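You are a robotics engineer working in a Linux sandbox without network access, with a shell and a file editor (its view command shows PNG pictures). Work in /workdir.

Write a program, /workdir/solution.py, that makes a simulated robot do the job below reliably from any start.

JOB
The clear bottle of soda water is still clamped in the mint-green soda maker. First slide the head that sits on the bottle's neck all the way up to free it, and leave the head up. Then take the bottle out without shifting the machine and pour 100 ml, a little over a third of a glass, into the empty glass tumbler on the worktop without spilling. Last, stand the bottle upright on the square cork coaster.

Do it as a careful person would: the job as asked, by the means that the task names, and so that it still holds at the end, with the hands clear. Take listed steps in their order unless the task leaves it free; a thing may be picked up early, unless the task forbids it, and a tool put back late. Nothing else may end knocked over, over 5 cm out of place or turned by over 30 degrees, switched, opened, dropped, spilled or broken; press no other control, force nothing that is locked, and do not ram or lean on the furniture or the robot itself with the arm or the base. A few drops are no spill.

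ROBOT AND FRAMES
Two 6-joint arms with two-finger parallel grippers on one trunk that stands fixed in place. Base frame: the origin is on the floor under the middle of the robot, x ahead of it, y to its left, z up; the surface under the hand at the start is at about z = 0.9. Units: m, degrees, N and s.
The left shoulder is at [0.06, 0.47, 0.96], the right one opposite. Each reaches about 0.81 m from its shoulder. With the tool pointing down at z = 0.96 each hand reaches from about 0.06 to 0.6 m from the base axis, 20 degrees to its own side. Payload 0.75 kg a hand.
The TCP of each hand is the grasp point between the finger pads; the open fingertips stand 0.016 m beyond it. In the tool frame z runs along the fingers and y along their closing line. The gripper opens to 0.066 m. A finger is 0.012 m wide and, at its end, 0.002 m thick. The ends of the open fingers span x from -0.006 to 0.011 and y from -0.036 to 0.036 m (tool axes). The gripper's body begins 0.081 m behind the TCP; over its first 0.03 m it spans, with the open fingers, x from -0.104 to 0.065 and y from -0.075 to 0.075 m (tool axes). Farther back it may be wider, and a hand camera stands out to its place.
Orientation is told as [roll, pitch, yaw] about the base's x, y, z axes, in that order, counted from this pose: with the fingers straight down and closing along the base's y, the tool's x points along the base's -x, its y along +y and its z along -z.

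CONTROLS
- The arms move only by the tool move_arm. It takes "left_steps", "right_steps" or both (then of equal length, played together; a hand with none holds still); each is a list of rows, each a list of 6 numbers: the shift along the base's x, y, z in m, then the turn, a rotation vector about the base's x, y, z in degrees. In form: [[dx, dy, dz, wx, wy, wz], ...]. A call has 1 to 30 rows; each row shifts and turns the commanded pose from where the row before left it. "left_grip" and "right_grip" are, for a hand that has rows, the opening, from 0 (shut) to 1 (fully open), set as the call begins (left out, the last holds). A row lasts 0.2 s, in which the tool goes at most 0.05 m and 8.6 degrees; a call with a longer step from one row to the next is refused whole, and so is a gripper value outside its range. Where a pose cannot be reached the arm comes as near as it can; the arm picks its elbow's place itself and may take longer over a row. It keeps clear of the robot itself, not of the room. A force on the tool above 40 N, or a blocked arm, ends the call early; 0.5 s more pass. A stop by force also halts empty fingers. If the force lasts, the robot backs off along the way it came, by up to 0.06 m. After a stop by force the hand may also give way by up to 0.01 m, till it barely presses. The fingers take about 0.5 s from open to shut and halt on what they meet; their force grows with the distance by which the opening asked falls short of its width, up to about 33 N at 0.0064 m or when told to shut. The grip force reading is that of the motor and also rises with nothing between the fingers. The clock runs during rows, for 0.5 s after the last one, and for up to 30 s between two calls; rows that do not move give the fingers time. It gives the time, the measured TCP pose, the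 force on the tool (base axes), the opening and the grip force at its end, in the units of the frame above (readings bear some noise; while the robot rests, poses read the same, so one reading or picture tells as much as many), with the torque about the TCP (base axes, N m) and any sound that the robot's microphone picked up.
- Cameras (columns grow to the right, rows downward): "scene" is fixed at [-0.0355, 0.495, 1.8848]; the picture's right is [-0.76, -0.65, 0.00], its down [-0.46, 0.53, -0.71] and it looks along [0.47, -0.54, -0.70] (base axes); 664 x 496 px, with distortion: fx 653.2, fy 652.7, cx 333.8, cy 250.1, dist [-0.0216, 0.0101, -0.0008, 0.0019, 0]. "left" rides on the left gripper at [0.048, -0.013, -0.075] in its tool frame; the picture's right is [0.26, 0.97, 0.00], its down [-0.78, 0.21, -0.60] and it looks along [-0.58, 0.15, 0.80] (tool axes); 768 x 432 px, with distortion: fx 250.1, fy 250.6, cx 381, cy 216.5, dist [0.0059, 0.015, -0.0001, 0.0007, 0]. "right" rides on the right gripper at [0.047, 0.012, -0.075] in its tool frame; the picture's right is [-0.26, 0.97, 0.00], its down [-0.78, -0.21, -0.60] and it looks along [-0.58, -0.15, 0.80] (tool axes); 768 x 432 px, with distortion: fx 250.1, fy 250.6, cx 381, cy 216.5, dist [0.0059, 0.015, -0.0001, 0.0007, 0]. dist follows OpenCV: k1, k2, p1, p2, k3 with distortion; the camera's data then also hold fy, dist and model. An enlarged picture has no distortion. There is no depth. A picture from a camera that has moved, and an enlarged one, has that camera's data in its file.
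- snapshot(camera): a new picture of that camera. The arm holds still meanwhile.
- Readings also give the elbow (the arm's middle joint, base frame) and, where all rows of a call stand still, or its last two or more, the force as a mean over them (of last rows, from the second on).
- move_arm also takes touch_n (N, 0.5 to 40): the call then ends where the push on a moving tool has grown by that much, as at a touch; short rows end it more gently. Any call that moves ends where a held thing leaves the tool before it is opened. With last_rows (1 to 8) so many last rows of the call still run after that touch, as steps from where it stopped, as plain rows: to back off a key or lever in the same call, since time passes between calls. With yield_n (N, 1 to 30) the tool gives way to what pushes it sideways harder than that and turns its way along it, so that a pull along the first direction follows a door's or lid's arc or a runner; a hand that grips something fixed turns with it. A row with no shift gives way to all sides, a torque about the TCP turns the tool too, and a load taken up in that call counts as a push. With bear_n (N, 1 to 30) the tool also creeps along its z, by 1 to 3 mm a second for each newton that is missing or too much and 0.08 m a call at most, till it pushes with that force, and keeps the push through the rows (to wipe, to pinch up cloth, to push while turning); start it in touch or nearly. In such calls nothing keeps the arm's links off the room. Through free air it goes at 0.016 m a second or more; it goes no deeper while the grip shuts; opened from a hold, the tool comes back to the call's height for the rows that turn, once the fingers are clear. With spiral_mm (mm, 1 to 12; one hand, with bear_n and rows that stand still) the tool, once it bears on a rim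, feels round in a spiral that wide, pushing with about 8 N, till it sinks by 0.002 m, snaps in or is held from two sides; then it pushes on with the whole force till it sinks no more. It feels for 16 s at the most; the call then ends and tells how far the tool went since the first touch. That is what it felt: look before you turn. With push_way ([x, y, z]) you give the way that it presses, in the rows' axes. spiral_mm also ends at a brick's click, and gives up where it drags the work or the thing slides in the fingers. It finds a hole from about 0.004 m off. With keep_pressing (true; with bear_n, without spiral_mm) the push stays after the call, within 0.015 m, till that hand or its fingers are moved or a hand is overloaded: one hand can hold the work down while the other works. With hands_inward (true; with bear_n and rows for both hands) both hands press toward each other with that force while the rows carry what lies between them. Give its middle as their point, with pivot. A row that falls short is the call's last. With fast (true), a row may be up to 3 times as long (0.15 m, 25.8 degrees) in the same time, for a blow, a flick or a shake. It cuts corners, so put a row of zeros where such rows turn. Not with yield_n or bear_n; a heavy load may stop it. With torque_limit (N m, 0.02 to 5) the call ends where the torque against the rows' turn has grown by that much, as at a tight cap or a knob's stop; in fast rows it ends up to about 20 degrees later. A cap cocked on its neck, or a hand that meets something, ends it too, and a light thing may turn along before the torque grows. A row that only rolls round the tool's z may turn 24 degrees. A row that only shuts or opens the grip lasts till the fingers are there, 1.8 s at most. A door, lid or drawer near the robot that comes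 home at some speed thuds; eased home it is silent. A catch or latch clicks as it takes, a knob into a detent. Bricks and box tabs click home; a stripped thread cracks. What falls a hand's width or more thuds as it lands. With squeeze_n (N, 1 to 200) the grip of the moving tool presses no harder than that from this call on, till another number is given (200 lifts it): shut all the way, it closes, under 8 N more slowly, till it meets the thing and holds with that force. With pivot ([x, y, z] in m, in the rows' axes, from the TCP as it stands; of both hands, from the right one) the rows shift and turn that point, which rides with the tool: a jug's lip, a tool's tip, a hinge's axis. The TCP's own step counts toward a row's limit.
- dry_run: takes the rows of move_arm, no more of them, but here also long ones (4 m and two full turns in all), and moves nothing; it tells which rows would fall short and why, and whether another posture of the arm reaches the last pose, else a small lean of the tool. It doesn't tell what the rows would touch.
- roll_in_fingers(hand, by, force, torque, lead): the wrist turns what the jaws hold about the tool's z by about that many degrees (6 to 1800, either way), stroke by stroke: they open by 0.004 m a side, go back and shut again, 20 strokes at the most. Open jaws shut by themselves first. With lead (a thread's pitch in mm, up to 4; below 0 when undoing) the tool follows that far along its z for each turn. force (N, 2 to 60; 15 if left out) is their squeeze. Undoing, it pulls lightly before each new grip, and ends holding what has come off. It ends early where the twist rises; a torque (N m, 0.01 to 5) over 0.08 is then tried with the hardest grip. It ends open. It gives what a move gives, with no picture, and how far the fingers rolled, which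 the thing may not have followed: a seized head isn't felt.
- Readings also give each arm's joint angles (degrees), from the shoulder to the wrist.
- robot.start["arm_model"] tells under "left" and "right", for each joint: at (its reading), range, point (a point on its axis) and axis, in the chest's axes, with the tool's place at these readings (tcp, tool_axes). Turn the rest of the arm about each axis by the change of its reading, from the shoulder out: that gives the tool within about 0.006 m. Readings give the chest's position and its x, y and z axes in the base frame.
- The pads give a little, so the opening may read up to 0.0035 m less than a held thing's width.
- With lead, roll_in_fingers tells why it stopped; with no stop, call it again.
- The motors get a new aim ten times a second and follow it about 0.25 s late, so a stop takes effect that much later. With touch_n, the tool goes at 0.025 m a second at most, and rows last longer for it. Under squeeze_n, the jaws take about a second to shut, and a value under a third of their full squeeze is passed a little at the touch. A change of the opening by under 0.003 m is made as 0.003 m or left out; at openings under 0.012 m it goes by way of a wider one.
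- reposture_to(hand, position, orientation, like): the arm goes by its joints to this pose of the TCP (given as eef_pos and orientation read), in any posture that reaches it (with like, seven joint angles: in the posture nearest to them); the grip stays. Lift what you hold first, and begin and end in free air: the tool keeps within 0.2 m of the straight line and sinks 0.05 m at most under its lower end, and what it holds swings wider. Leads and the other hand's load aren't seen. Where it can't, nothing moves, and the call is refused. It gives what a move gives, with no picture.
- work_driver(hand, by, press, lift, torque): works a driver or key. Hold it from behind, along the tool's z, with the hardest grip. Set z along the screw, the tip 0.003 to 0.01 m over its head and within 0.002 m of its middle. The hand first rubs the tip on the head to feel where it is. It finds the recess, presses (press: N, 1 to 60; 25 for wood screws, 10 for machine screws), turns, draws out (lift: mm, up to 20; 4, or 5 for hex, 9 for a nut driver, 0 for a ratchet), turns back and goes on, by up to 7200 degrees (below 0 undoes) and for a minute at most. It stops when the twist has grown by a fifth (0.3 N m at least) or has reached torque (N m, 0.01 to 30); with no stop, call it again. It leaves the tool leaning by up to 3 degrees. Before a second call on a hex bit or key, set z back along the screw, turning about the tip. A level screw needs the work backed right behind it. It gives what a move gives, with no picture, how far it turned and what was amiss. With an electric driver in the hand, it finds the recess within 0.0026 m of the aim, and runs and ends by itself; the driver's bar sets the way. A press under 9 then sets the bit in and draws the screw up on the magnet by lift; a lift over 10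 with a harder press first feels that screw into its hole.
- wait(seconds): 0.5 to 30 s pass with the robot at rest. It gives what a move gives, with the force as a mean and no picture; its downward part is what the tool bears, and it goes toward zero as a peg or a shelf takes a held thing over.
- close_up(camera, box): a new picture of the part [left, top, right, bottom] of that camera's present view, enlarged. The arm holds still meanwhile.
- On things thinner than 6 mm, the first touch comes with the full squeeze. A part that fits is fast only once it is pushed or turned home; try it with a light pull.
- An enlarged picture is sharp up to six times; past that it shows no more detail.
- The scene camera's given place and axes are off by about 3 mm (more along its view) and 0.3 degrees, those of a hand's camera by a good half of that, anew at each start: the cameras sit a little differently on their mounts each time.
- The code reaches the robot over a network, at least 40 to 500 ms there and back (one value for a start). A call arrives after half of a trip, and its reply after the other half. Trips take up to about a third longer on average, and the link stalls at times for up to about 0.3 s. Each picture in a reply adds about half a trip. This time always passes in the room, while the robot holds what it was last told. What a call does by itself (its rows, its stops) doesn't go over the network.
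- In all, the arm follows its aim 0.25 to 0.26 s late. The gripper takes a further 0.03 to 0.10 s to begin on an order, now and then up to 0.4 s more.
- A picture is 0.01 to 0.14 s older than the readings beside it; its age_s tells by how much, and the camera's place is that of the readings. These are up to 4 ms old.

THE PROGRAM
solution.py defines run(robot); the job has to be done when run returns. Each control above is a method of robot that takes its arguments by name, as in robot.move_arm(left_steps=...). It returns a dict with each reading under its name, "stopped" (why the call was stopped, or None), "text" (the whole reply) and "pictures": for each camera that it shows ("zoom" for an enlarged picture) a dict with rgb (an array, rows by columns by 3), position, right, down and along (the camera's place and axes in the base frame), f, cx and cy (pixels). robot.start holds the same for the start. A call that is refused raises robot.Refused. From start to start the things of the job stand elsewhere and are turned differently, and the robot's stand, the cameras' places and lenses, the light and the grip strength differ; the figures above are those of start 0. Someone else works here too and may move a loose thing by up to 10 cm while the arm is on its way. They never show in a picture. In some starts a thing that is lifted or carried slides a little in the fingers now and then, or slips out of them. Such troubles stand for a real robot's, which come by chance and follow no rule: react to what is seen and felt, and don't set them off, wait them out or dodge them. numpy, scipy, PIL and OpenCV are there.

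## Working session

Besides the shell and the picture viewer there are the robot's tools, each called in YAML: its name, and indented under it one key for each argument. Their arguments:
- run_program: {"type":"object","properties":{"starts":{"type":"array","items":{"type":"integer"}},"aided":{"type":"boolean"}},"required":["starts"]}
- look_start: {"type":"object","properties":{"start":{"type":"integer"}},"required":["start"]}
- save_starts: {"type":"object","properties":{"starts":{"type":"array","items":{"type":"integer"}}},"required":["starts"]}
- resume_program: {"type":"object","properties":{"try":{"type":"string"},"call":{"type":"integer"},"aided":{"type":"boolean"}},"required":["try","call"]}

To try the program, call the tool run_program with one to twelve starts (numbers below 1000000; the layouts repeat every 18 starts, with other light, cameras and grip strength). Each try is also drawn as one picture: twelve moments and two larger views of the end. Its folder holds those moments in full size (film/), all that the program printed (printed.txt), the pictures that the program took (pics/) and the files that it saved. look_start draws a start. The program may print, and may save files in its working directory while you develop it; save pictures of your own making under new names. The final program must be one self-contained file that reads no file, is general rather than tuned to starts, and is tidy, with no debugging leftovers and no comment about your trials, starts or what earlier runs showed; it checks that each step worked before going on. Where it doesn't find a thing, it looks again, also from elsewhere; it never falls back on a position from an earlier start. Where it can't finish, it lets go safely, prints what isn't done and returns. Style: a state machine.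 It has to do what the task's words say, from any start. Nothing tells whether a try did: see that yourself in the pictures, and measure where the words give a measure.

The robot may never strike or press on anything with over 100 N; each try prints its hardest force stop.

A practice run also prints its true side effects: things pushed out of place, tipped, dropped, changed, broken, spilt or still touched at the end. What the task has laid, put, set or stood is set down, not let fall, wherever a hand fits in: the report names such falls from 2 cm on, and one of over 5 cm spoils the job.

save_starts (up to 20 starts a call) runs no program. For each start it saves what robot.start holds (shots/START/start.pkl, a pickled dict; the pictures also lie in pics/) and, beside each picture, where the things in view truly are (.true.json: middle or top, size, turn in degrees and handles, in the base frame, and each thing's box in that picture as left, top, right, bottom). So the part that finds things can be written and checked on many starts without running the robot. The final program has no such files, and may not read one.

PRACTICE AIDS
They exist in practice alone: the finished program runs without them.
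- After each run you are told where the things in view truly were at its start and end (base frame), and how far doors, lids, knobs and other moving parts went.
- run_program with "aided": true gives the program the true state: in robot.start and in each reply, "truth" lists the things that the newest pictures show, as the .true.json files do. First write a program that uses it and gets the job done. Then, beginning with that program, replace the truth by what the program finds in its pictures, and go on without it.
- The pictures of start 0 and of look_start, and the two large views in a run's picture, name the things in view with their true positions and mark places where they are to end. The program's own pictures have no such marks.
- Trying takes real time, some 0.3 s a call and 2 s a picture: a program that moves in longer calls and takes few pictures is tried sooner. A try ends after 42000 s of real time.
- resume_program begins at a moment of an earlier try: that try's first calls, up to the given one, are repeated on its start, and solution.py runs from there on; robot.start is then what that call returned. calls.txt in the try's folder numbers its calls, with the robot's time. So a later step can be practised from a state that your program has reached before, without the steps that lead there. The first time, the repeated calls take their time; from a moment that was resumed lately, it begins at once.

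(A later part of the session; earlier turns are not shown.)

View /workdir/pics/a.png

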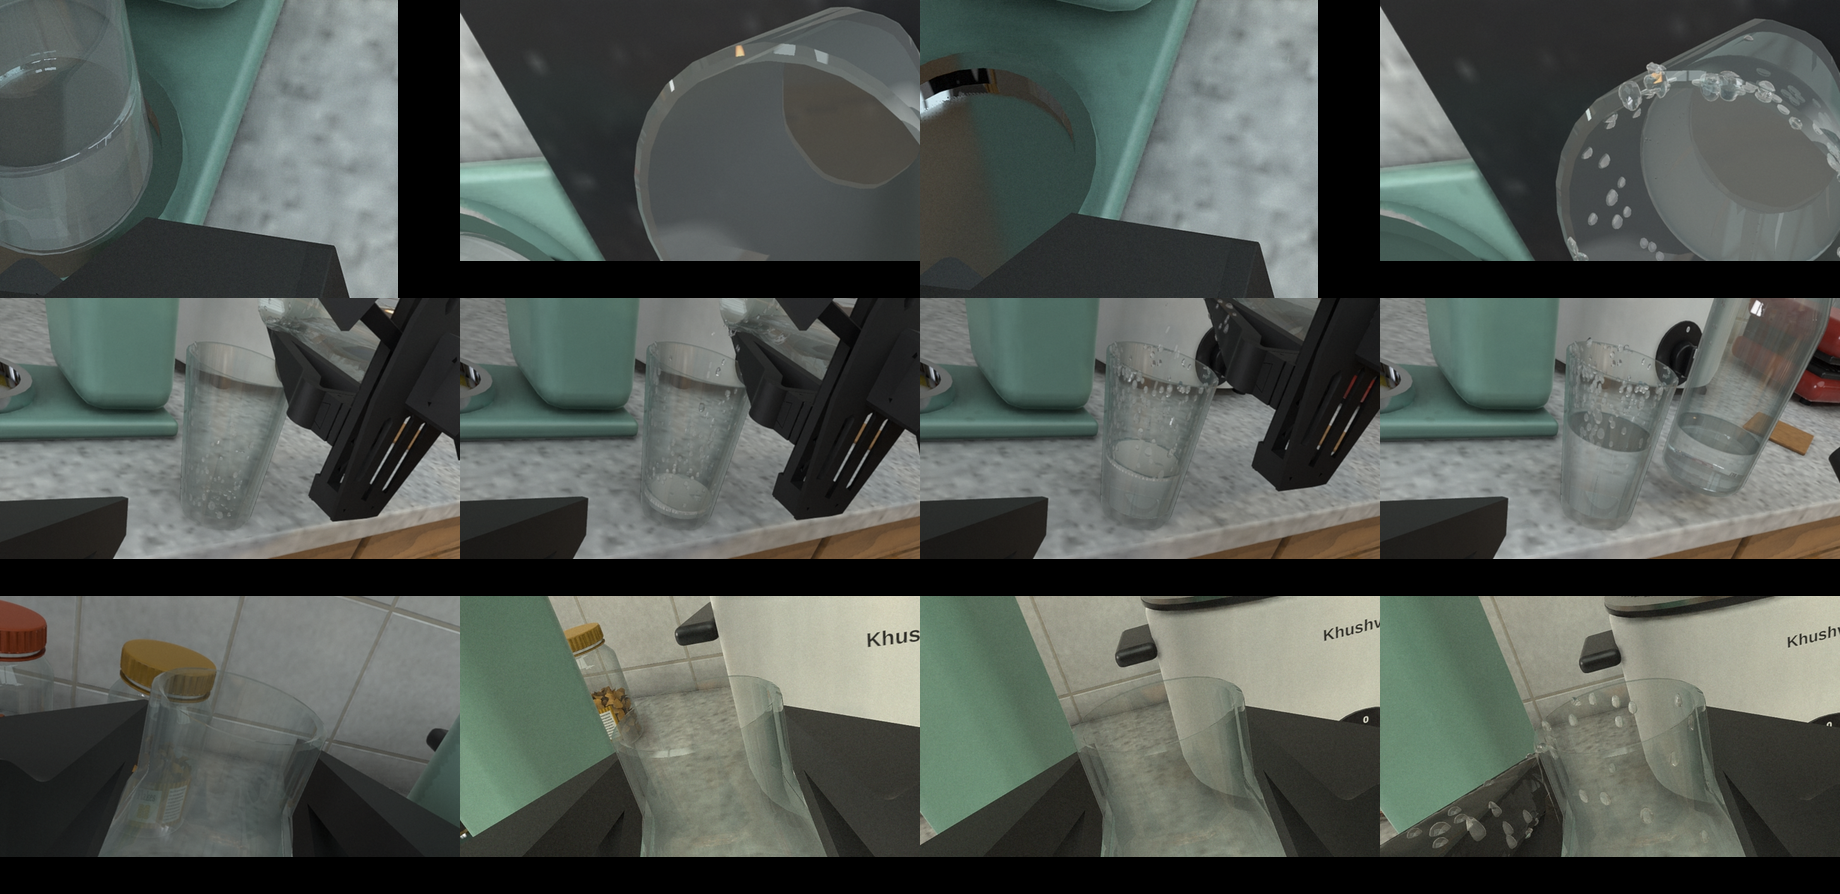

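```bash
cd /workdir; wc -l dev/*.py; cat dev/build.sh
```

```text
  192 dev/arm.py
  122 dev/base.py
   16 dev/c1.py
   25 dev/c2.py
   41 dev/dbg.py
   49 dev/e1.py
   68 dev/e2.py
   18 dev/e3.py
   55 dev/e4.py
   16 dev/e5.py
   22 dev/f1.py
   10 dev/f2.py
   23 dev/fr.py
   20 dev/fr2.py
    8 dev/fr3.py
   23 dev/g1.py
   99 dev/glass.py
  352 dev/job.py
   13 dev/k1.py
   10 dev/k2.py
   26 dev/k3.py
    4 dev/lib.py
   38 dev/m1.py
  131 dev/mach.py
   10 dev/mont.py
   11 dev/ov.py
   94 dev/reg.py
   52 dev/shape.py
    8 dev/t1.py
   17 dev/t10.py
    8 dev/t11.py
   10 dev/t2.py
   20 dev/t3.py
    8 dev/t4.py
   30 dev/t5.py
   14 dev/t6.py
   14 dev/t7.py
    8 dev/t8.py
   10 dev/t9.py
    9 dev/v1.py
    9 dev/v2.py
 1713 total
cd /workdir/dev; cat base.py reg.py mach.py shape.py glass.py arm.py dbg.py job.py $1 > ../solution.py
```

```bash
cd /workdir; cat dev/base.py dev/reg.py dev/mach.py
```

```text
import copy
import itertools
import time
import cv2
import numpy as np
from scipy.ndimage import map_coordinates, maximum_filter1d
from scipy.optimize import least_squares, minimize
from scipy.spatial.transform import Rotation as Rot

UP = np.array([0.0, 0.0, 1.0])
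TOOL_DOWN = np.diag([-1.0, 1.0, -1.0])


def unit(v):
    v = np.asarray(v, float)
    return v / np.linalg.norm(v)


def turn(axis, degrees):
    return Rot.from_rotvec(unit(axis) * np.radians(degrees)).as_matrix()


def rotvec(R):
    return np.degrees(Rot.from_matrix(R).as_rotvec())


def heading(degrees):
    a = np.radians(degrees)
    return np.array([np.cos(a), np.sin(a), 0.0])


def tool_axes(azimuth, dip, roll=0.0):
    """Fingers point along the azimuth, dipped below level; roll 0 has the camera underneath."""
    return turn(UP, azimuth) @ turn([0, 1, 0], dip - 90) @ TOOL_DOWN @ turn(UP, roll)


def from_rpy(rpy):
    return Rot.from_euler('xyz', rpy, degrees=True).as_matrix() @ TOOL_DOWN


def to_rpy(R):
    import warnings
    with warnings.catch_warnings():
        warnings.simplefilter('ignore')
        return Rot.from_matrix(R @ TOOL_DOWN).as_euler('xyz', degrees=True)


class Kin:
    """Forward and inverse kinematics of one arm, over its six real joints."""

    def __init__(self, start, side):
        m = start['arm_model'][side]
        self.live = [i for i in range(7) if np.any(m['axis'][i])]
        self.at = np.array(m['at'], float)[self.live]
        self.range = np.array(m['range'], float)[self.live]
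        self.point = np.array(m['point'], float)[self.live] + start['chest position']
        self.axis = np.array([unit(m['axis'][i]) for i in self.live])
        self.tcp = np.array(m['tcp'], float) + start['chest position']
        self.axes = Rot.from_matrix(np.array(m['tool_axes'], float).T).as_matrix()

    def chain(self, q):
        turns = Rot.from_rotvec(self.axis * np.radians(q - self.at)[:, None]).as_matrix()
        R, t, points, axes = np.eye(3), np.zeros(3), [], []
        for point, axis, Ri in zip(self.point, self.axis, turns):
            points.append(R @ point + t)
            axes.append(R @ axis)
            t = t + R @ (point - Ri @ point)
            R = R @ Ri
        return R @ self.tcp + t, R @ self.axes, np.array(points), np.array(axes)

    def fk(self, q):
        return self.chain(q)[:2]

    def jacobian(self, q):
        p, _, points, axes = self.chain(q)
        return np.c_[np.cross(axes, p - points), axes].T

    def ik(self, p, R, seed):
        """The joint angles nearest to the seed that give this pose, or None."""
        q = np.array(seed, float)
        for _ in range(40):
            tcp, axes, points, lines = self.chain(q)
            e = np.r_[p - tcp, 0.2 * np.radians(rotvec(R @ axes.T))]
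            if np.linalg.norm(e) < 2e-5:
                return q
            J = np.c_[np.cross(lines, tcp - points), 0.2 * lines].T
            dq = np.degrees(np.linalg.solve(J.T @ J + 1e-6 * np.eye(6), J.T @ e))
            q = np.clip(q + dq * min(1, 20 / np.abs(dq).max()), *self.range.T)
        return None


class Cam:
    def __init__(self, pic):
        self.rgb = pic.get('rgb')
        self.pos = np.array(pic['position'], float)
        u, _, vt = np.linalg.svd(np.array([pic['right'], pic['down'], pic['along']], float))
        self.R = u @ vt
        self.K = np.array([[pic['f'], 0, pic['cx']], [0, pic.get('fy', pic['f']), pic['cy']], [0, 0, 1.0]])
        self.dist = np.array(pic.get('dist', np.zeros(5)), float)

    def project(self, P):
        d = (np.asarray(P, float) - self.pos) @ self.R.T
        z = np.maximum(d[..., 2], 1e-4)
        x, y = d[..., 0] / z, d[..., 1] / z
        k1, k2, p1, p2, k3 = self.dist
        r2 = np.minimum(x * x + y * y, 4.0)
        g = 1 + r2 * (k1 + r2 * (k2 + r2 * k3))
        xd = x * g + 2 * p1 * x * y + p2 * (r2 + 2 * x * x)
        yd = y * g + p1 * (r2 + 2 * y * y) + 2 * p2 * x * y
        return np.stack([self.K[0, 0] * xd + self.K[0, 2], self.K[1, 1] * yd + self.K[1, 2]], -1)

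    def rays(self, uv):
        uv = np.asarray(uv, float)
        n = cv2.undistortPoints(uv.reshape(-1, 1, 2), self.K, self.dist).reshape(-1, 2)
        d = np.c_[n, np.ones(len(n))] @ self.R
        return (d / np.linalg.norm(d, axis=1, keepdims=True)).reshape(uv.shape[:-1] + (3,))

    def on_plane(self, uv, point, normal=UP):
        d = self.rays(uv)
        return self.pos + d * (((np.asarray(point, float) - self.pos) @ normal) / (d @ normal))[..., None]


TABLE_Z = 0.9


def moved(cam, x):
    """The camera shifted by x[:3] (m) and turned about its own place by x[3:] (radians)."""
    new = copy.copy(cam)
    new.pos = cam.pos + x[:3]
    new.R = cam.R @ Rot.from_rotvec(x[3:]).as_matrix().T
    return new


def box_around(cam, point, half):
    """The part of the picture that reaches so far above and below this point."""
    rows, columns = cam.rgb.shape[:2]
    size = np.array([columns / rows, 1]) * min(half * cam.K[0, 0] / ((point - cam.pos) @ cam.R[2]), rows / 2 - 1)
    middle = np.clip(cam.project(point), size, [columns - 1, rows - 1] - size)
    return np.r_[middle - size, middle + size].astype(int).tolist()


def sample(cam, image, P):
    uv = cam.project(P).astype(np.float32)
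    return cv2.remap(image, uv[..., 0], uv[..., 1], cv2.INTER_LINEAR)


class Worktop:
    """A map of the worktop's speckle, against which a hand camera is located."""
    CELL = 0.00125
    PATCH = 32

    def __init__(self, cams):
        xs, ys = np.arange(0.2, 0.8, self.CELL), np.arange(-0.65, 0.6, self.CELL)
        self.grid = np.stack(np.meshgrid(xs, ys, [TABLE_Z], indexing='ij'), -1)[:, :, 0]
        self.map = np.zeros(self.grid.shape[:2], np.float32)
        self.known = np.zeros(self.map.shape, bool)
        for cam in cams:
            speckle, good = self.flatten(cam)
            self.map[good] = speckle[good]
            self.known |= good

    def flatten(self, cam):
        rgb = sample(cam, cam.rgb, self.grid).astype(np.float32)
        ahead = (self.grid - cam.pos) @ cam.R[2] > 0.03
        grey = rgb.mean(2)
        smooth = cv2.GaussianBlur(rgb, (0, 0), 1.5)
        level = smooth.mean(2)
        good = ahead & (level > 70) & (np.ptp(smooth, axis=2) < 0.13 * level)
        good = cv2.erode(good.astype(np.uint8), np.ones((5, 5), np.uint8)).astype(np.float32)
        def blur(sigma):
            return cv2.GaussianBlur(grey * good, (0, 0), sigma) / (cv2.GaussianBlur(good, (0, 0), sigma) + 1e-6)
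        return np.clip(blur(1.0) / (blur(4.0) + 1) - 1, -0.1, 0.1) * good, good > 0

    def bare(self, point, radius):
        return self.known[np.linalg.norm(self.grid[..., :2] - point[:2], axis=2) < radius].mean() > 0.97

    def matches(self, cam, reach, least):
        speckle, good = self.flatten(cam)
        n = self.PATCH
        cover = cv2.boxFilter(good.astype(np.float32), -1, (n, n), anchor=(0, 0))
        seen, true = [], []
        for i in range(reach, good.shape[0] - n - reach, n // 2):
            for j in range(reach, good.shape[1] - n - reach, n // 2):
                if cover[i, j] < 0.85 or np.linalg.norm(self.grid[i, j] - cam.pos) > 0.65:
                    continue
                score = cv2.matchTemplate(self.map[i - reach:i + n + reach, j - reach:j + n + reach],
                                          speckle[i:i + n, j:j + n], cv2.TM_CCOEFF_NORMED)
                a, b = np.unravel_index(score.argmax(), score.shape)
                if score[a, b] < least or min(a, b) == 0 or max(a, b) == 2 * reach:
                    continue
                fine = [peak_offset(*score[a - 1:a + 2, b]), peak_offset(*score[a, b - 1:b + 2]), 0]
                middle = self.grid[i, j] + np.array([1, 1, 0]) * (n - 1) / 2 * self.CELL
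                seen.append(middle)
                true.append(middle + (np.array([a - reach, b - reach, 0]) + fine) * self.CELL)
        return np.reshape(seen, (-1, 3)), np.reshape(true, (-1, 3))

    def locate(self, cam):
        """The camera at its true place and the matched points, or None."""
        rng = np.random.default_rng(0)
        for reach, least, tolerance in ((44, 0.4, 0.003), (8, 0.45, 0.0015), (3, 0.5, 0.001)):
            seen, true = self.matches(cam, reach, least)
            if len(seen) < 12:
                return None
            H, agree = cv2.findHomography(seen[:, :2] * 1000, true[:, :2] * 1000, cv2.RANSAC, tolerance * 1000, maxIters=5000)
            if H is None or agree.sum() < 10:
                return None
            agree = agree.ravel() > 0
            uv, true = cam.project(seen[agree]), true[agree]
            fit = least_squares(lambda x: np.r_[(moved(cam, x).project(true) - uv).ravel(), x[:3] * 30, x[3:] * 5], np.zeros(6), loss='soft_l1', f_scale=0.5)
            cam = moved(cam, fit.x)
        return cam, true, uv


def peak_offset(before, top, after):
    bend = before - 2 * top + after
    return 0.5 * (before - after) / bend if bend < 0 else 0.0
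# The soda maker's rounded boxes, from the foot of the bottle's axis; y runs from the column to the handle.
BASE = ((-0.06, -0.16, 0.0), (0.06, 0.06, 0.019), 0.0085)
COLUMN = ((-0.0485, -0.1583, 0.016), (0.0485, -0.0764, 0.329), 0.0136)
HEAD = ((-0.0336, -0.075, 0.222), (0.0336, 0.033, 0.2587), 0.0035)
HEAD_TRAVEL = 0.055


def balanced(cam):
    """The picture as floats, scaled so that its pale surfaces are grey."""
    rgb = cv2.GaussianBlur(cam.rgb, (0, 0), 0.7).astype(np.float32) + 1
    level = rgb.mean(2)
    pale = (level > 80) & (level < 245) & (np.ptp(rgb, axis=2) < 0.16 * level)
    if pale.sum() < 500:
        return rgb
    return rgb / np.median(rgb[pale] / level[pale][:, None], axis=0).astype(np.float32)


def mintness(cam):
    r, g, b = np.moveaxis(balanced(cam), 2, 0)
    return np.clip((g - r) / (g + r + 20) / 0.12, 0, 1) * (g > b) * (g > 45)


def pick(image, uv):
    """Bilinear values of the image at these pixels; NaN outside it."""
    flat = np.asarray(uv, np.float32).reshape(-1, 2)
    values = map_coordinates(image, flat.T[::-1], order=1, cval=np.nan, output=np.float32)
    return values.reshape(np.shape(uv)[:-1])


class Machine:
    def __init__(self, x, y, yaw, lift=0.0):
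        self.pose = np.array([x, y, yaw, lift], float)
        self.origin = np.array([x, y, TABLE_Z])
        self.axes = turn(UP, yaw)
        self.lift = lift

    def at(self, local):
        return self.origin + np.asarray(local, float) @ self.axes.T

    def parts(self):
        rise = np.array([0, 0, self.lift])
        return [BASE, COLUMN, (HEAD[0] + rise, HEAD[1] + rise, HEAD[2])]

    def corners(self, low, high, radius):
        return self.at(list(itertools.product(*zip(np.add(low, radius), np.subtract(high, radius)))))

    def outline(self, cam):
        """Points on the outline of each part as this camera sees it, their outward normals and parts."""
        points, normals, owners = [], [], []
        for k, (low, high, radius) in enumerate(self.parts()):
            corners = self.corners(low, high, radius)
            middle = corners.mean(0)
            for a, b in itertools.combinations(range(8), 2):
                if (a ^ b) not in (1, 2, 4):
                    continue
                n = unit(np.cross(corners[a] - cam.pos, corners[b] - cam.pos))
                n *= np.sign(n @ (cam.pos - middle))
                if ((corners - cam.pos) @ n).max() > 1e-9:
                    continue
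                count = int(np.linalg.norm(corners[a] - corners[b]) / 0.006) + 2
                points.append(np.linspace(corners[a], corners[b], count) + radius * n)
                normals.append(np.tile(n, (count, 1)))
                owners += [k] * count
        return np.vstack(points), np.vstack(normals), np.array(owners)

    def mask(self, cam, shrink):
        image = np.zeros([n // shrink for n in cam.rgb.shape[:2]], np.uint8)
        for low, high, radius in self.parts():
            uv = cam.project(self.corners(low, high, radius * 0.3)) / shrink
            cv2.fillConvexPoly(image, cv2.convexHull(np.round(uv).astype(np.int32)), 1)
        return image


def edge_offsets(cam, image, points, normals, reach):
    """How far along its normal each point is from where the image falls from 1 to 0; NaN where it doesn't."""
    steps = np.linspace(-reach, reach, 41)
    probes = points[:, None] + steps[:, None] * normals[:, None]
    values = pick(image, cam.project(probes))
    clean = (values[:, :4].min(1) > 0.6) & (values[:, -4:].max(1) < 0.4) & ((points - cam.pos) @ cam.R[2] > 0.03)
    inside, outside = values[:, :4].mean(1), values[:, -4:].mean(1)
    share = np.clip((values - outside[:, None]) / np.maximum(inside - outside, 0.1)[:, None], 0, 1)
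    clean &= np.abs(np.diff(share)).sum(1) < 1.8
    return np.where(clean, (share.mean(1) - 0.5) * 2 * reach * 41 / 40, np.nan)


def fit_machine(cams, guess, free=(0, 1, 2), reaches=(0.015, 0.008, 0.005, 0.005)):
    """The machine whose outline lies on the mint edges, and how many points of each part agree."""
    images = [mintness(cam) for cam in cams]
    machine, agreeing = guess, np.zeros(3, int)
    for reach in reaches:
        rows, offsets, parts = [], [], []
        for cam, image in zip(cams, images):
            points, normals, owners = machine.outline(cam)
            found = edge_offsets(cam, image, points, normals, reach)
            swing = np.einsum('ij,ij->i', np.cross(UP, points - machine.origin), normals) * np.pi / 180
            seen = np.isfinite(found)
            rows.append(np.c_[normals[:, :2], swing, normals[:, 2] * (owners == 2)][seen][:, free])
            offsets.append(found[seen])
            parts.append(owners[seen])
        A, b, parts = np.vstack(rows), np.concatenate(offsets), np.concatenate(parts)
        if len(b) < 20:
            return machine, np.zeros(3, int)
        step = least_squares(lambda x: (A @ x - b) * 1000, np.zeros(len(free)), loss='cauchy', f_scale=reach * 200, x_scale='jac').x
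        pose = machine.pose.copy()
        pose[list(free)] += step
        machine, agreeing = Machine(*pose), np.bincount(parts[np.abs(A @ step - b) < 0.002], minlength=3)
    return machine, agreeing


def find_machine(cams):
    """The machine, sought in the first picture and fitted to all of them, or None."""
    cam = cams[0]
    mint = cv2.morphologyEx((mintness(cam) > 0.6).astype(np.uint8), cv2.MORPH_OPEN, np.ones((5, 5), np.uint8))
    count, labels, stats, middles = cv2.connectedComponentsWithStats(mint)
    if count < 2 or stats[1:, 4].max() < 1500:
        return None
    k = 1 + stats[1:, 4].argmax()
    blob = (labels == k)[1::2, 1::2]
    middle = cam.on_plane(middles[k], [0, 0, TABLE_Z + 0.19])

    def misfit(x):
        mask = Machine(x[0] / 100, x[1] / 100, x[2] * 10).mask(cam, 2) > 0
        return -(mask & blob).sum() / (mask | blob).sum()
    fits = []
    for yaw in range(-180, 180, 45):
        x = np.r_[(middle + turn(UP, yaw) @ [0, 0.08, 0])[:2] * 100, yaw / 10]
        simplex = x + np.r_[np.zeros((1, 3)), 2 * np.eye(3)]
        x = minimize(misfit, x, method='Nelder-Mead', options={'initial_simplex': simplex, 'xatol': 0.1, 'fatol': 0.005}).x
        fits.append(fit_machine(cams, Machine(x[0] / 100, x[1] / 100, x[2] * 10)))
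    machine, agreeing = max(fits, key=lambda fit: fit[1].sum() + 2 * fit[1][2])
    return machine if agreeing.sum() > 50 * len(cams) and agreeing[2] >= 15 else None
```

```bash
cd /workdir; cat dev/shape.py dev/glass.py dev/arm.py dev/dbg.py
```

```text
BOTTLE = np.array([(0.0, 0.0375), (0.118, 0.0375), (0.169, 0.0173), (0.189, 0.0173)])     # height, radius
TUMBLER = np.array([(0.0, 0.028), (0.1, 0.034)])
TUMBLER_INSIDE = np.array([(0.009, 0.0257), (0.1, 0.0308)])
GRIP_HEIGHT = 0.1695        # of the TCP above the bottle's foot: low on the neck, so that the lip stands clear
GRIP_SHORT = 0.005          # by how much the TCP stays short of the neck's axis, where the fingers are narrow
SEAT_HEIGHT = 0.016         # of the bottle's foot in the machine
COASTER_SIDE, COASTER_HEIGHT = 0.09, 0.005


def ring(radius, count=24):
    angles = np.linspace(0, 2 * np.pi, count, endpoint=False)
    return radius * np.c_[np.cos(angles), np.sin(angles), np.zeros(count)]


def lattice(low, high, pitch=0.02):
    return np.array(list(itertools.product(*[np.linspace(a, b, int((b - a) / pitch) + 2) for a, b in zip(low, high)])))


HAND_POINTS = np.vstack([lattice((-0.04, -0.075, -0.115), (0.065, 0.075, -0.075)),
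                         lattice((-0.104, -0.04, -0.125), (-0.04, 0.04, -0.081)),
                         lattice((-0.045, -0.045, -0.24), (0.045, 0.045, -0.115), 0.03)])
BOTTLE_POINTS = np.vstack([ring(np.interp(h, *BOTTLE.T), 16) + h * UP for h in np.linspace(0, 0.189, 14)])


def cylinder_distance(points, foot, radius, height):
    d = points - foot
    out = np.c_[np.hypot(d[:, 0], d[:, 1]) - radius, d[:, 2] - height]
    return (np.linalg.norm(np.maximum(out, 0), axis=1) + np.minimum(out.max(1), 0)).min()


def machine_distance(points, machine):
    local = (points - machine.origin) @ machine.axes
    return min(np.linalg.norm(np.maximum(np.maximum(low - local, local - high), 0), axis=1).min() for low, high, _ in machine.parts())


class Hold:
    """How the bottle lies in a hand: its foot and axes in the tool frame."""

    def __init__(self, pose, foot):
        p, R = pose
        self.foot, self.axes = (foot - p) @ R, R.T
        self.slid = 0.0

    def points(self, pose, local=BOTTLE_POINTS):
        p, R = pose
        return p + (self.foot + local @ self.axes.T) @ R.T

    def pose(self, place, R, local=np.zeros(3)):
        """The tool pose with these axes that has this point of the bottle at this place."""
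        return place - R @ (self.foot + self.axes @ local), R


def gradients(cam, sigma):
    """The slopes of the picture's log brightness, to the right and downward."""
    level = np.log(cv2.GaussianBlur(cam.rgb.astype(np.float32).mean(2), (0, 0), sigma) + 25)
    return cv2.Sobel(level, cv2.CV_32F, 1, 0, scale=sigma / 8), cv2.Sobel(level, cv2.CV_32F, 0, 1, scale=sigma / 8)


def edge_strength(slopes, uv, typical=0.006):
    """How much the picture changes across these curves (..., points, 2) rather than along them, from -1 to 1."""
    along = np.gradient(uv, axis=-2)
    along /= np.linalg.norm(along, axis=-1, keepdims=True) + 1e-9
    gx, gy = pick(slopes[0], uv), pick(slopes[1], uv)
    across, lengthwise = gx * along[..., 1] - gy * along[..., 0], gx * along[..., 0] + gy * along[..., 1]
    return np.nan_to_num((across ** 2 - 2 * lengthwise ** 2).clip(-across ** 2 - lengthwise ** 2) / (gx ** 2 + gy ** 2 + typical ** 2))


def climb(score, start, spans, rounds=4, count=7):
    """The best point of a batch score, sought on ever finer grids; and its score."""
    best, spans = np.array(start, float), np.array(spans, float)
    for _ in range(rounds):
        points = best + np.array(list(itertools.product(*[np.linspace(-s, s, count) if s else [0] for s in spans])))
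        values = score(points)
        best, spans = points[values.argmax()], spans * 2.5 / (count - 1)
        count = 5
    return best, values.max()


def find_mouth(cam, pose):
    """The middle of the bottle's mouth between the fingers, in the tool frame, and how well its rim shows."""
    p, R = pose
    slopes = gradients(cam, 1.3)
    rims = np.array([ring(radius, 72)[:, [2, 0, 1]] for radius in (0.0173, 0.0153)])

    def score(middles):
        return edge_strength(slopes, cam.project(p + (middles[:, None, None] + rims) @ R.T)).mean((1, 2))
    grid = lattice((0.002, -0.004, -0.01), (0.025, 0.004, 0.014), 0.0008)
    coarse = np.concatenate([score(part) for part in np.array_split(grid, 8)])
    return max((climb(score, grid[i], [0.0006] * 3, 2, 5) for i in np.argsort(-coarse)[:25]), key=lambda fit: fit[1])


def arc(cam, middle, radius, start, stop, count):
    """Part of a level circle, by the angle from the side that faces the camera; as offsets from its middle."""
    near = unit((cam.pos - middle) * [1, 1, 0])
    angles = np.radians(np.linspace(start, stop, count))[:, None]
    return radius * (np.cos(angles) * near + np.sin(angles) * np.cross(UP, near))


def flanks(cam, foot, profile, count):
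    """The two side lines of an upright vessel as this camera sees them; as offsets from its foot."""
    heights = np.linspace(profile[0, 0], profile[-1, 0], count)
    radii = np.interp(heights, *profile.T)
    slopes = np.gradient(radii, heights)
    away = cam.pos - foot
    near = unit(away * [1, 1, 0])
    cosine = np.clip((radii + slopes * (away[2] - heights)) / (away @ near), -1, 1)
    return np.array([heights[:, None] * UP + radii[:, None] * (cosine[:, None] * near + side * np.sqrt(1 - cosine[:, None] ** 2) * np.cross(UP, near))
                     for side in (1, -1)])


def fit_tumbler(cam, foot):
    """The tumbler's foot fitted to its outline in a close picture, and how well the outline shows."""
    height, radius = TUMBLER[-1]
    curves = np.array([*flanks(cam, foot, TUMBLER, 50), arc(cam, foot, TUMBLER[0, 1], -80, 80, 50),
                       height * UP + arc(cam, foot, radius, -90, 90, 50), height * UP + arc(cam, foot, radius, 90, 270, 50)])
    axes = np.array([unit(np.cross(UP, foot - cam.pos)), UP, unit(foot + 0.05 * UP - cam.pos)])
    shift = np.zeros(3)
    for sigma, spans, count in ((2.5, (0.008, 0.005, 0.01), 17), (1.3, (0.001, 0.001, 0.004), 9)):
        slopes = gradients(cam, sigma)

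        def score(shifts):
            return edge_strength(slopes, cam.project(foot + (shifts @ axes)[:, None, None] + curves)).mean((1, 2))
        shift, quality = climb(score, shift, spans, 2, count)
    return foot + shift @ axes, quality


LEVELS = np.arange(0.009, 0.09, 0.00025)


def surface_scores(cam, foot):
    """For each of the LEVELS, how well the near and the far edge of a water surface show there."""
    halves = np.array([arc(cam, foot, 1, -75, 75, 60), arc(cam, foot, 1, 105, 255, 60)])
    points = foot + LEVELS[:, None, None, None] * UP + np.interp(LEVELS, *TUMBLER_INSIDE.T)[:, None, None, None] * halves
    return edge_strength(gradients(cam, 1.5), cam.project(points), 0.008).mean(2)


def volume(level):
    """The millilitres that the tumbler holds up to this level."""
    floor, narrow = TUMBLER_INSIDE[0]
    wide = np.interp(level, *TUMBLER_INSIDE.T)
    return 1e6 * np.pi * (level - floor) * (narrow ** 2 + narrow * wide + wide ** 2) / 3


def find_level(scores, empty, least, most):
    """The water's level from the surface scores now and of the empty glass, between these volumes; or None."""
    new = scores - 0.7 * np.maximum(empty, 0)
    total = (new + maximum_filter1d(new, 9, axis=0)).sum(1) / 2 + 0.3 * new[:, 0]
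    total[(volume(LEVELS) < least) | (volume(LEVELS) > most)] = 0
    return LEVELS[total.argmax()] if total.max() > 0.45 else None
class Halt(Exception):
    """A step cannot be done or did not work."""


def eased(length):
    """The share of a way that is done after each row, for a way of so many full steps."""
    count = int(length) + 1
    speeds = np.ones(count) if count < 3 else np.r_[0.25, 0.6, np.ones(count - 1), 0.6, 0.25]
    return np.cumsum(speeds) / speeds.sum()


class Arm:
    """One arm, steered in the frame of the scene camera, with its joint errors and friction allowed for."""
    STIFFNESS = np.array([3.2, 3.2, 6.0, 2.0, 2.5, 1.0])    # N m for each degree that a joint is off its aim
    DRAG = np.array([0.15, 0.45, 0.28, 0.24, 0.22, 0.25])   # degrees by which an unloaded joint trails its aim
    SAG = np.array([0.0, 0.17, 0.13, 0.4, 0.3, 0.0])        # degrees for each N m of the arm's own weight

    def __init__(self, robot, side):
        self.robot, self.side = robot, side
        self.sign = 1 if side == 'left' else -1
        self.kin = Kin(robot.start, side)
        self.errors = np.zeros(15)          # joint offsets (6), base shift, camera shift, camera turn
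        self.sightings = []
        self.trim = np.zeros((2, 6))        # learnt lead of each joint, going down and going up
        self.way = np.zeros(6)              # in which direction each joint last moved
        self.load = 0.0                     # N, downward
        self.load_place = np.zeros(3)       # where it acts, in the tool frame
        self.take(robot.start)
        self.aim = self.aim_for(self.q)
        self.camera, self.camera_q = Cam(robot.start['pictures'][side]), self.q

    def take(self, reply):
        s = self.side
        self.reply = reply
        self.read = np.array(reply[s + '_eef_pos'], float), from_rpy(reply[s + '_orientation'])
        self.q = np.array(reply[s + '_joint angles'], float)[self.kin.live]
        self.gap = reply[s + '_finger_gap']
        self.force = np.array(reply.get(s + '_mean force', reply[s + '_contact_force']), float)
        return reply

    # Where the hand truly is

    def pose(self, q=None):
        p, R = self.kin.fk((self.q if q is None else q) + self.errors[:6])
        return p + self.errors[6:9], R

    def solve(self, p, R, seed=None):
        q = self.kin.ik(p - self.errors[6:9], R, (self.q if seed is None else seed) + self.errors[:6])
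        if q is None:
            return None
        q = q - self.errors[:6]
        return q if np.all(q > self.kin.range[:, 0] + 3) and np.all(q < self.kin.range[:, 1] - 3) else None

    def bearing(self, p):
        """The azimuth of this point from the shoulder."""
        d = p - self.errors[6:9] - self.kin.point[1]
        return np.degrees(np.arctan2(d[1], d[0]))

    def corrected(self, cam, q, errors):
        (p0, R0), (p1, R1) = self.kin.fk(q), self.kin.fk(q + errors[:6])
        change = R1 @ Rot.from_rotvec(np.radians(errors[12:])).as_matrix() @ R0.T
        place = p1 + change @ (cam.pos - p0) + errors[6:9] + R1 @ errors[9:12]
        return moved(cam, np.r_[place - cam.pos, Rot.from_matrix(change).as_rotvec()])

    def look(self, worktop):
        """A picture from the hand at its true place; where the worktop shows, it refines the calibration."""
        told = Cam(self.robot.snapshot(camera=self.side)['pictures'][self.side])
        found = worktop.locate(self.corrected(told, self.q, self.errors))
        if found is not None:
            self.sightings.append((told, self.q, found[1][::3], found[2][::3]))
            self.calibrate()
        return self.corrected(told, self.q, self.errors)

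    def close_up_of(self, point, half):
        """An enlarged picture from the hand that reaches so far above and below this point."""
        cam = self.corrected(self.camera, self.camera_q, self.errors)
        (p0, R0), (p1, R1) = self.pose(self.camera_q), self.pose()
        box = box_around(cam, p0 + R0 @ R1.T @ (point - p1), half)
        told = Cam(self.robot.close_up(camera=self.side, box=box)['pictures']['zoom'])
        return self.corrected(told, self.q, self.errors)

    def calibrate(self):
        spread = np.r_[[1.5, 1.5, 1.5, 3, 3, 3], [0.005] * 3, [0.002] * 3, [0.2] * 3]

        def misfit(x):
            terms = [(self.corrected(cam, q, x * spread).project(points) - uv).ravel() * 3 / np.sqrt(len(uv) + 10)
                     for cam, q, points, uv in self.sightings]
            return np.concatenate(terms + [x])
        self.errors = least_squares(misfit, self.errors / spread).x * spread

    # Moving

    def aim_for(self, q):
        """The pose that must be commanded for the joints to come to rest at q."""
        p, R, points, axes = self.kin.chain(q)

        def torque(force, place, joints=6):
            return np.einsum('ij,ij->i', np.cross(place - points, -force * UP), axes) * (np.arange(6) < joints)
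        own = torque(8, (points[1] + points[2]) / 2, 2) + torque(7, (points[2] + points[4]) / 2, 3) + torque(9, 0.6 * points[4] + 0.4 * p)
        extra = torque(self.load, p + R @ self.load_place)
        drag = self.DRAG + 0.31 * np.abs(own + extra) / self.STIFFNESS
        trim = (self.trim[0] * (1 - self.way) + self.trim[1] * (1 + self.way)) / 2
        return self.kin.fk(q + self.way * drag - self.SAG * own - extra / self.STIFFNESS + trim)

    def send(self, aims, grip=None, **options):
        """Play these commanded poses as rows."""
        rows, (p, R) = [], self.aim
        for p1, R1 in aims:
            row = np.r_[p1 - p, rotvec(R1 @ R.T)]
            parts = int(max(np.linalg.norm(row[:3]) / 0.049, np.linalg.norm(row[3:]) / 8.5)) + 1
            rows += [(row / parts).tolist()] * parts
            p, R = p1, R1
        if grip is not None:
            options[self.side + '_grip'] = grip
        for i in range(0, len(rows), 30):
            reply = self.take(self.robot.move_arm(**{self.side + '_steps': rows[i:i + 30]}, **options))
            if reply['stopped']:
                self.aim = self.read
                raise Halt(f"the {self.side} arm was stopped: {reply['stopped']}")
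        self.aim = p, R

    def follow(self, path, free=True, **options):
        """Go through these joint angles, one a row; in free air the remaining error is learnt."""
        aims, last, start = [], self.q, self.q
        for q in path:
            self.way = np.where(np.abs(q - last) > (0.02 if aims else 0.12), np.sign(q - last), self.way)
            aims.append(self.aim_for(q))
            last = q
        self.send(aims, **options)
        if free:
            went = (last - start) * self.way > 0.1
            self.trim[(self.way > 0).astype(int), range(6)] += 0.6 * went * np.clip(last - self.q, -1, 1)
            self.trim = np.clip(self.trim, -2.5, 2.5)

    def path(self, poses, seed=None, step=0.02, spin=5.0):
        """Joint angles along straight lines through these poses, easing in and out; None if out of reach."""
        q = self.q if seed is None else seed
        p, R = self.pose(q)
        knots, lengths = [(p, R)], [0.0]
        for p1, R1 in poses:
            lengths.append(lengths[-1] + 1e-6 + max(np.linalg.norm(p1 - p) / step, np.linalg.norm(rotvec(R1 @ R.T)) / spin))
            knots.append((p1, R1))
            p, R = p1, R1
        path = []
        for s in eased(lengths[-1]) * lengths[-1]:
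            i = min(np.searchsorted(lengths, s), len(poses))
            (p0, R0), (p1, R1) = knots[i - 1], knots[i]
            t = (s - lengths[i - 1]) / (lengths[i] - lengths[i - 1])
            q1 = self.solve(p0 + t * (p1 - p0), Rot.from_rotvec(t * np.radians(rotvec(R1 @ R0.T))).as_matrix() @ R0, q)
            if q1 is None or np.abs(q1 - q).max() > 20:
                return None
            path.append(q1)
            q = q1
        return path

    def go(self, *poses, step=0.02, spin=5.0, within=None, **options):
        path = self.path(poses, step=step, spin=spin)
        if path is None:
            raise Halt(f'the {self.side} arm cannot reach that way')
        self.follow(path, **options)
        if within is not None:
            self.settle(path[-1], within)

    def glide(self, q, step=0.02, spin=5.0, **options):
        """Go straight by the joints to a posture nearby."""
        (p0, R0), (p1, R1) = self.pose(), self.pose(q)
        length = max(np.linalg.norm(p1 - p0) / step, np.abs(q - self.q).max() / spin)
        self.follow([self.q + t * (q - self.q) for t in eased(length)], **options)

    def assume(self, p, R, like):
        """Glide to this pose, in the posture nearest to the given one."""
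        q = self.solve(np.asarray(p, float), R, np.array(like, float))
        if q is None:
            raise Halt(f'the {self.side} arm cannot reach its outlook')
        self.glide(q, step=0.04, spin=7)

    def settle(self, q, within):
        for _ in range(4):
            if np.linalg.norm(self.pose()[0] - self.pose(q)[0]) < within:
                return
            self.follow([q, q])

    def bear(self, q, load, way, rows=5):
        """Stay at q while the load and the joints' leads change over to these."""
        aims, before = [], (self.load, self.way)
        for t in np.linspace(0, 1, rows + 1)[1:]:
            self.load, self.way = before[0] + t * (load - before[0]), before[1] + t * (np.array(way) - before[1])
            aims.append(self.aim_for(q))
        self.send(aims)

    def grip(self, opening, rows=4):
        self.send([self.aim] * rows, grip=opening)
import pickle
np.set_printoptions(suppress=True,precision=4,linewidth=200)
def log(A,tag,p=None,R=None):
    tp,tR=A.pose(); s=f"{tag}: t={A.reply['time_s']} p={tp.round(4)}"
    if p is not None: s+=f" err={((tp-p)*1000).round(1)}"
    if R is not None: s+=f" rot={rotvec(tR@R.T).round(1)}"
    s+=f" q={A.q.round(0)} gap={A.gap} F={A.force.round(0)}"
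    for t in A.reply.get('truth',[]):
        if t['name']=='soda bottle': s+=f" B={t['centre']} tilt={t['tilt']}"+''.join(f' {k}={v}' for k,v in t.items() if k not in('name','centre','size','yaw','tilt','foot_top_z'))
        if t['name']=='tumbler': s+=''.join(f' T{k}={v}' for k,v in t.items() if k not in('name','centre','size','yaw','tilt','foot_top_z'))
        if t['name']=='soda maker head': s+=f" head={t['now']} {t['centre']}"
    note(s)
def note(*a):
    with open('log.txt','a') as f: print(*a,file=f)
class Counted:
    def __init__(self,robot,n=0): self._r=robot; self.n=n; self.start=robot.start; self.Refused=robot.Refused
    def __getattr__(self,k):
        f=getattr(self._r,k)
        def g(**kw):
            self.n+=1; return f(**kw)
        return g
def keep(job,state):
    r=job.robot; job.robot=job.left.robot=job.right.robot=None
    def plain(o):
        if isinstance(o,(Job,Arm,Kin,Cam,Worktop,Machine,Hold)): return ('obj',type(o).__name__,{k:plain(v) for k,v in vars(o).items()})
        if isinstance(o,list): return [plain(v) for v in o]
        if isinstance(o,tuple): return tuple(plain(v) for v in o)
        return o
    holder=job.holder; job.holder=holder and holder.side
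    pickle.dump((r.n,state,plain(job)),open(f'state_{state}.pkl','wb')); job.holder=holder
    job.robot=job.left.robot=job.right.robot=r; note('==',state,'call',r.n)
def restore(path,robot):
    n,state,d=pickle.load(open(path,'rb'))
    def build(o):
        if isinstance(o,tuple) and len(o)==3 and isinstance(o[0],str) and o[0]=='obj':
            c=globals()[o[1]]; x=c.__new__(c); x.__dict__.update({k:build(v) for k,v in o[2].items()}); return x
        if isinstance(o,list): return [build(v) for v in o]
        if isinstance(o,tuple): return tuple(build(v) for v in o)
        return o
    job=build(d); job.robot=job.left.robot=job.right.robot=robot and Counted(robot,n); job.holder=job.holder and getattr(job,job.holder)
    return job,state
```

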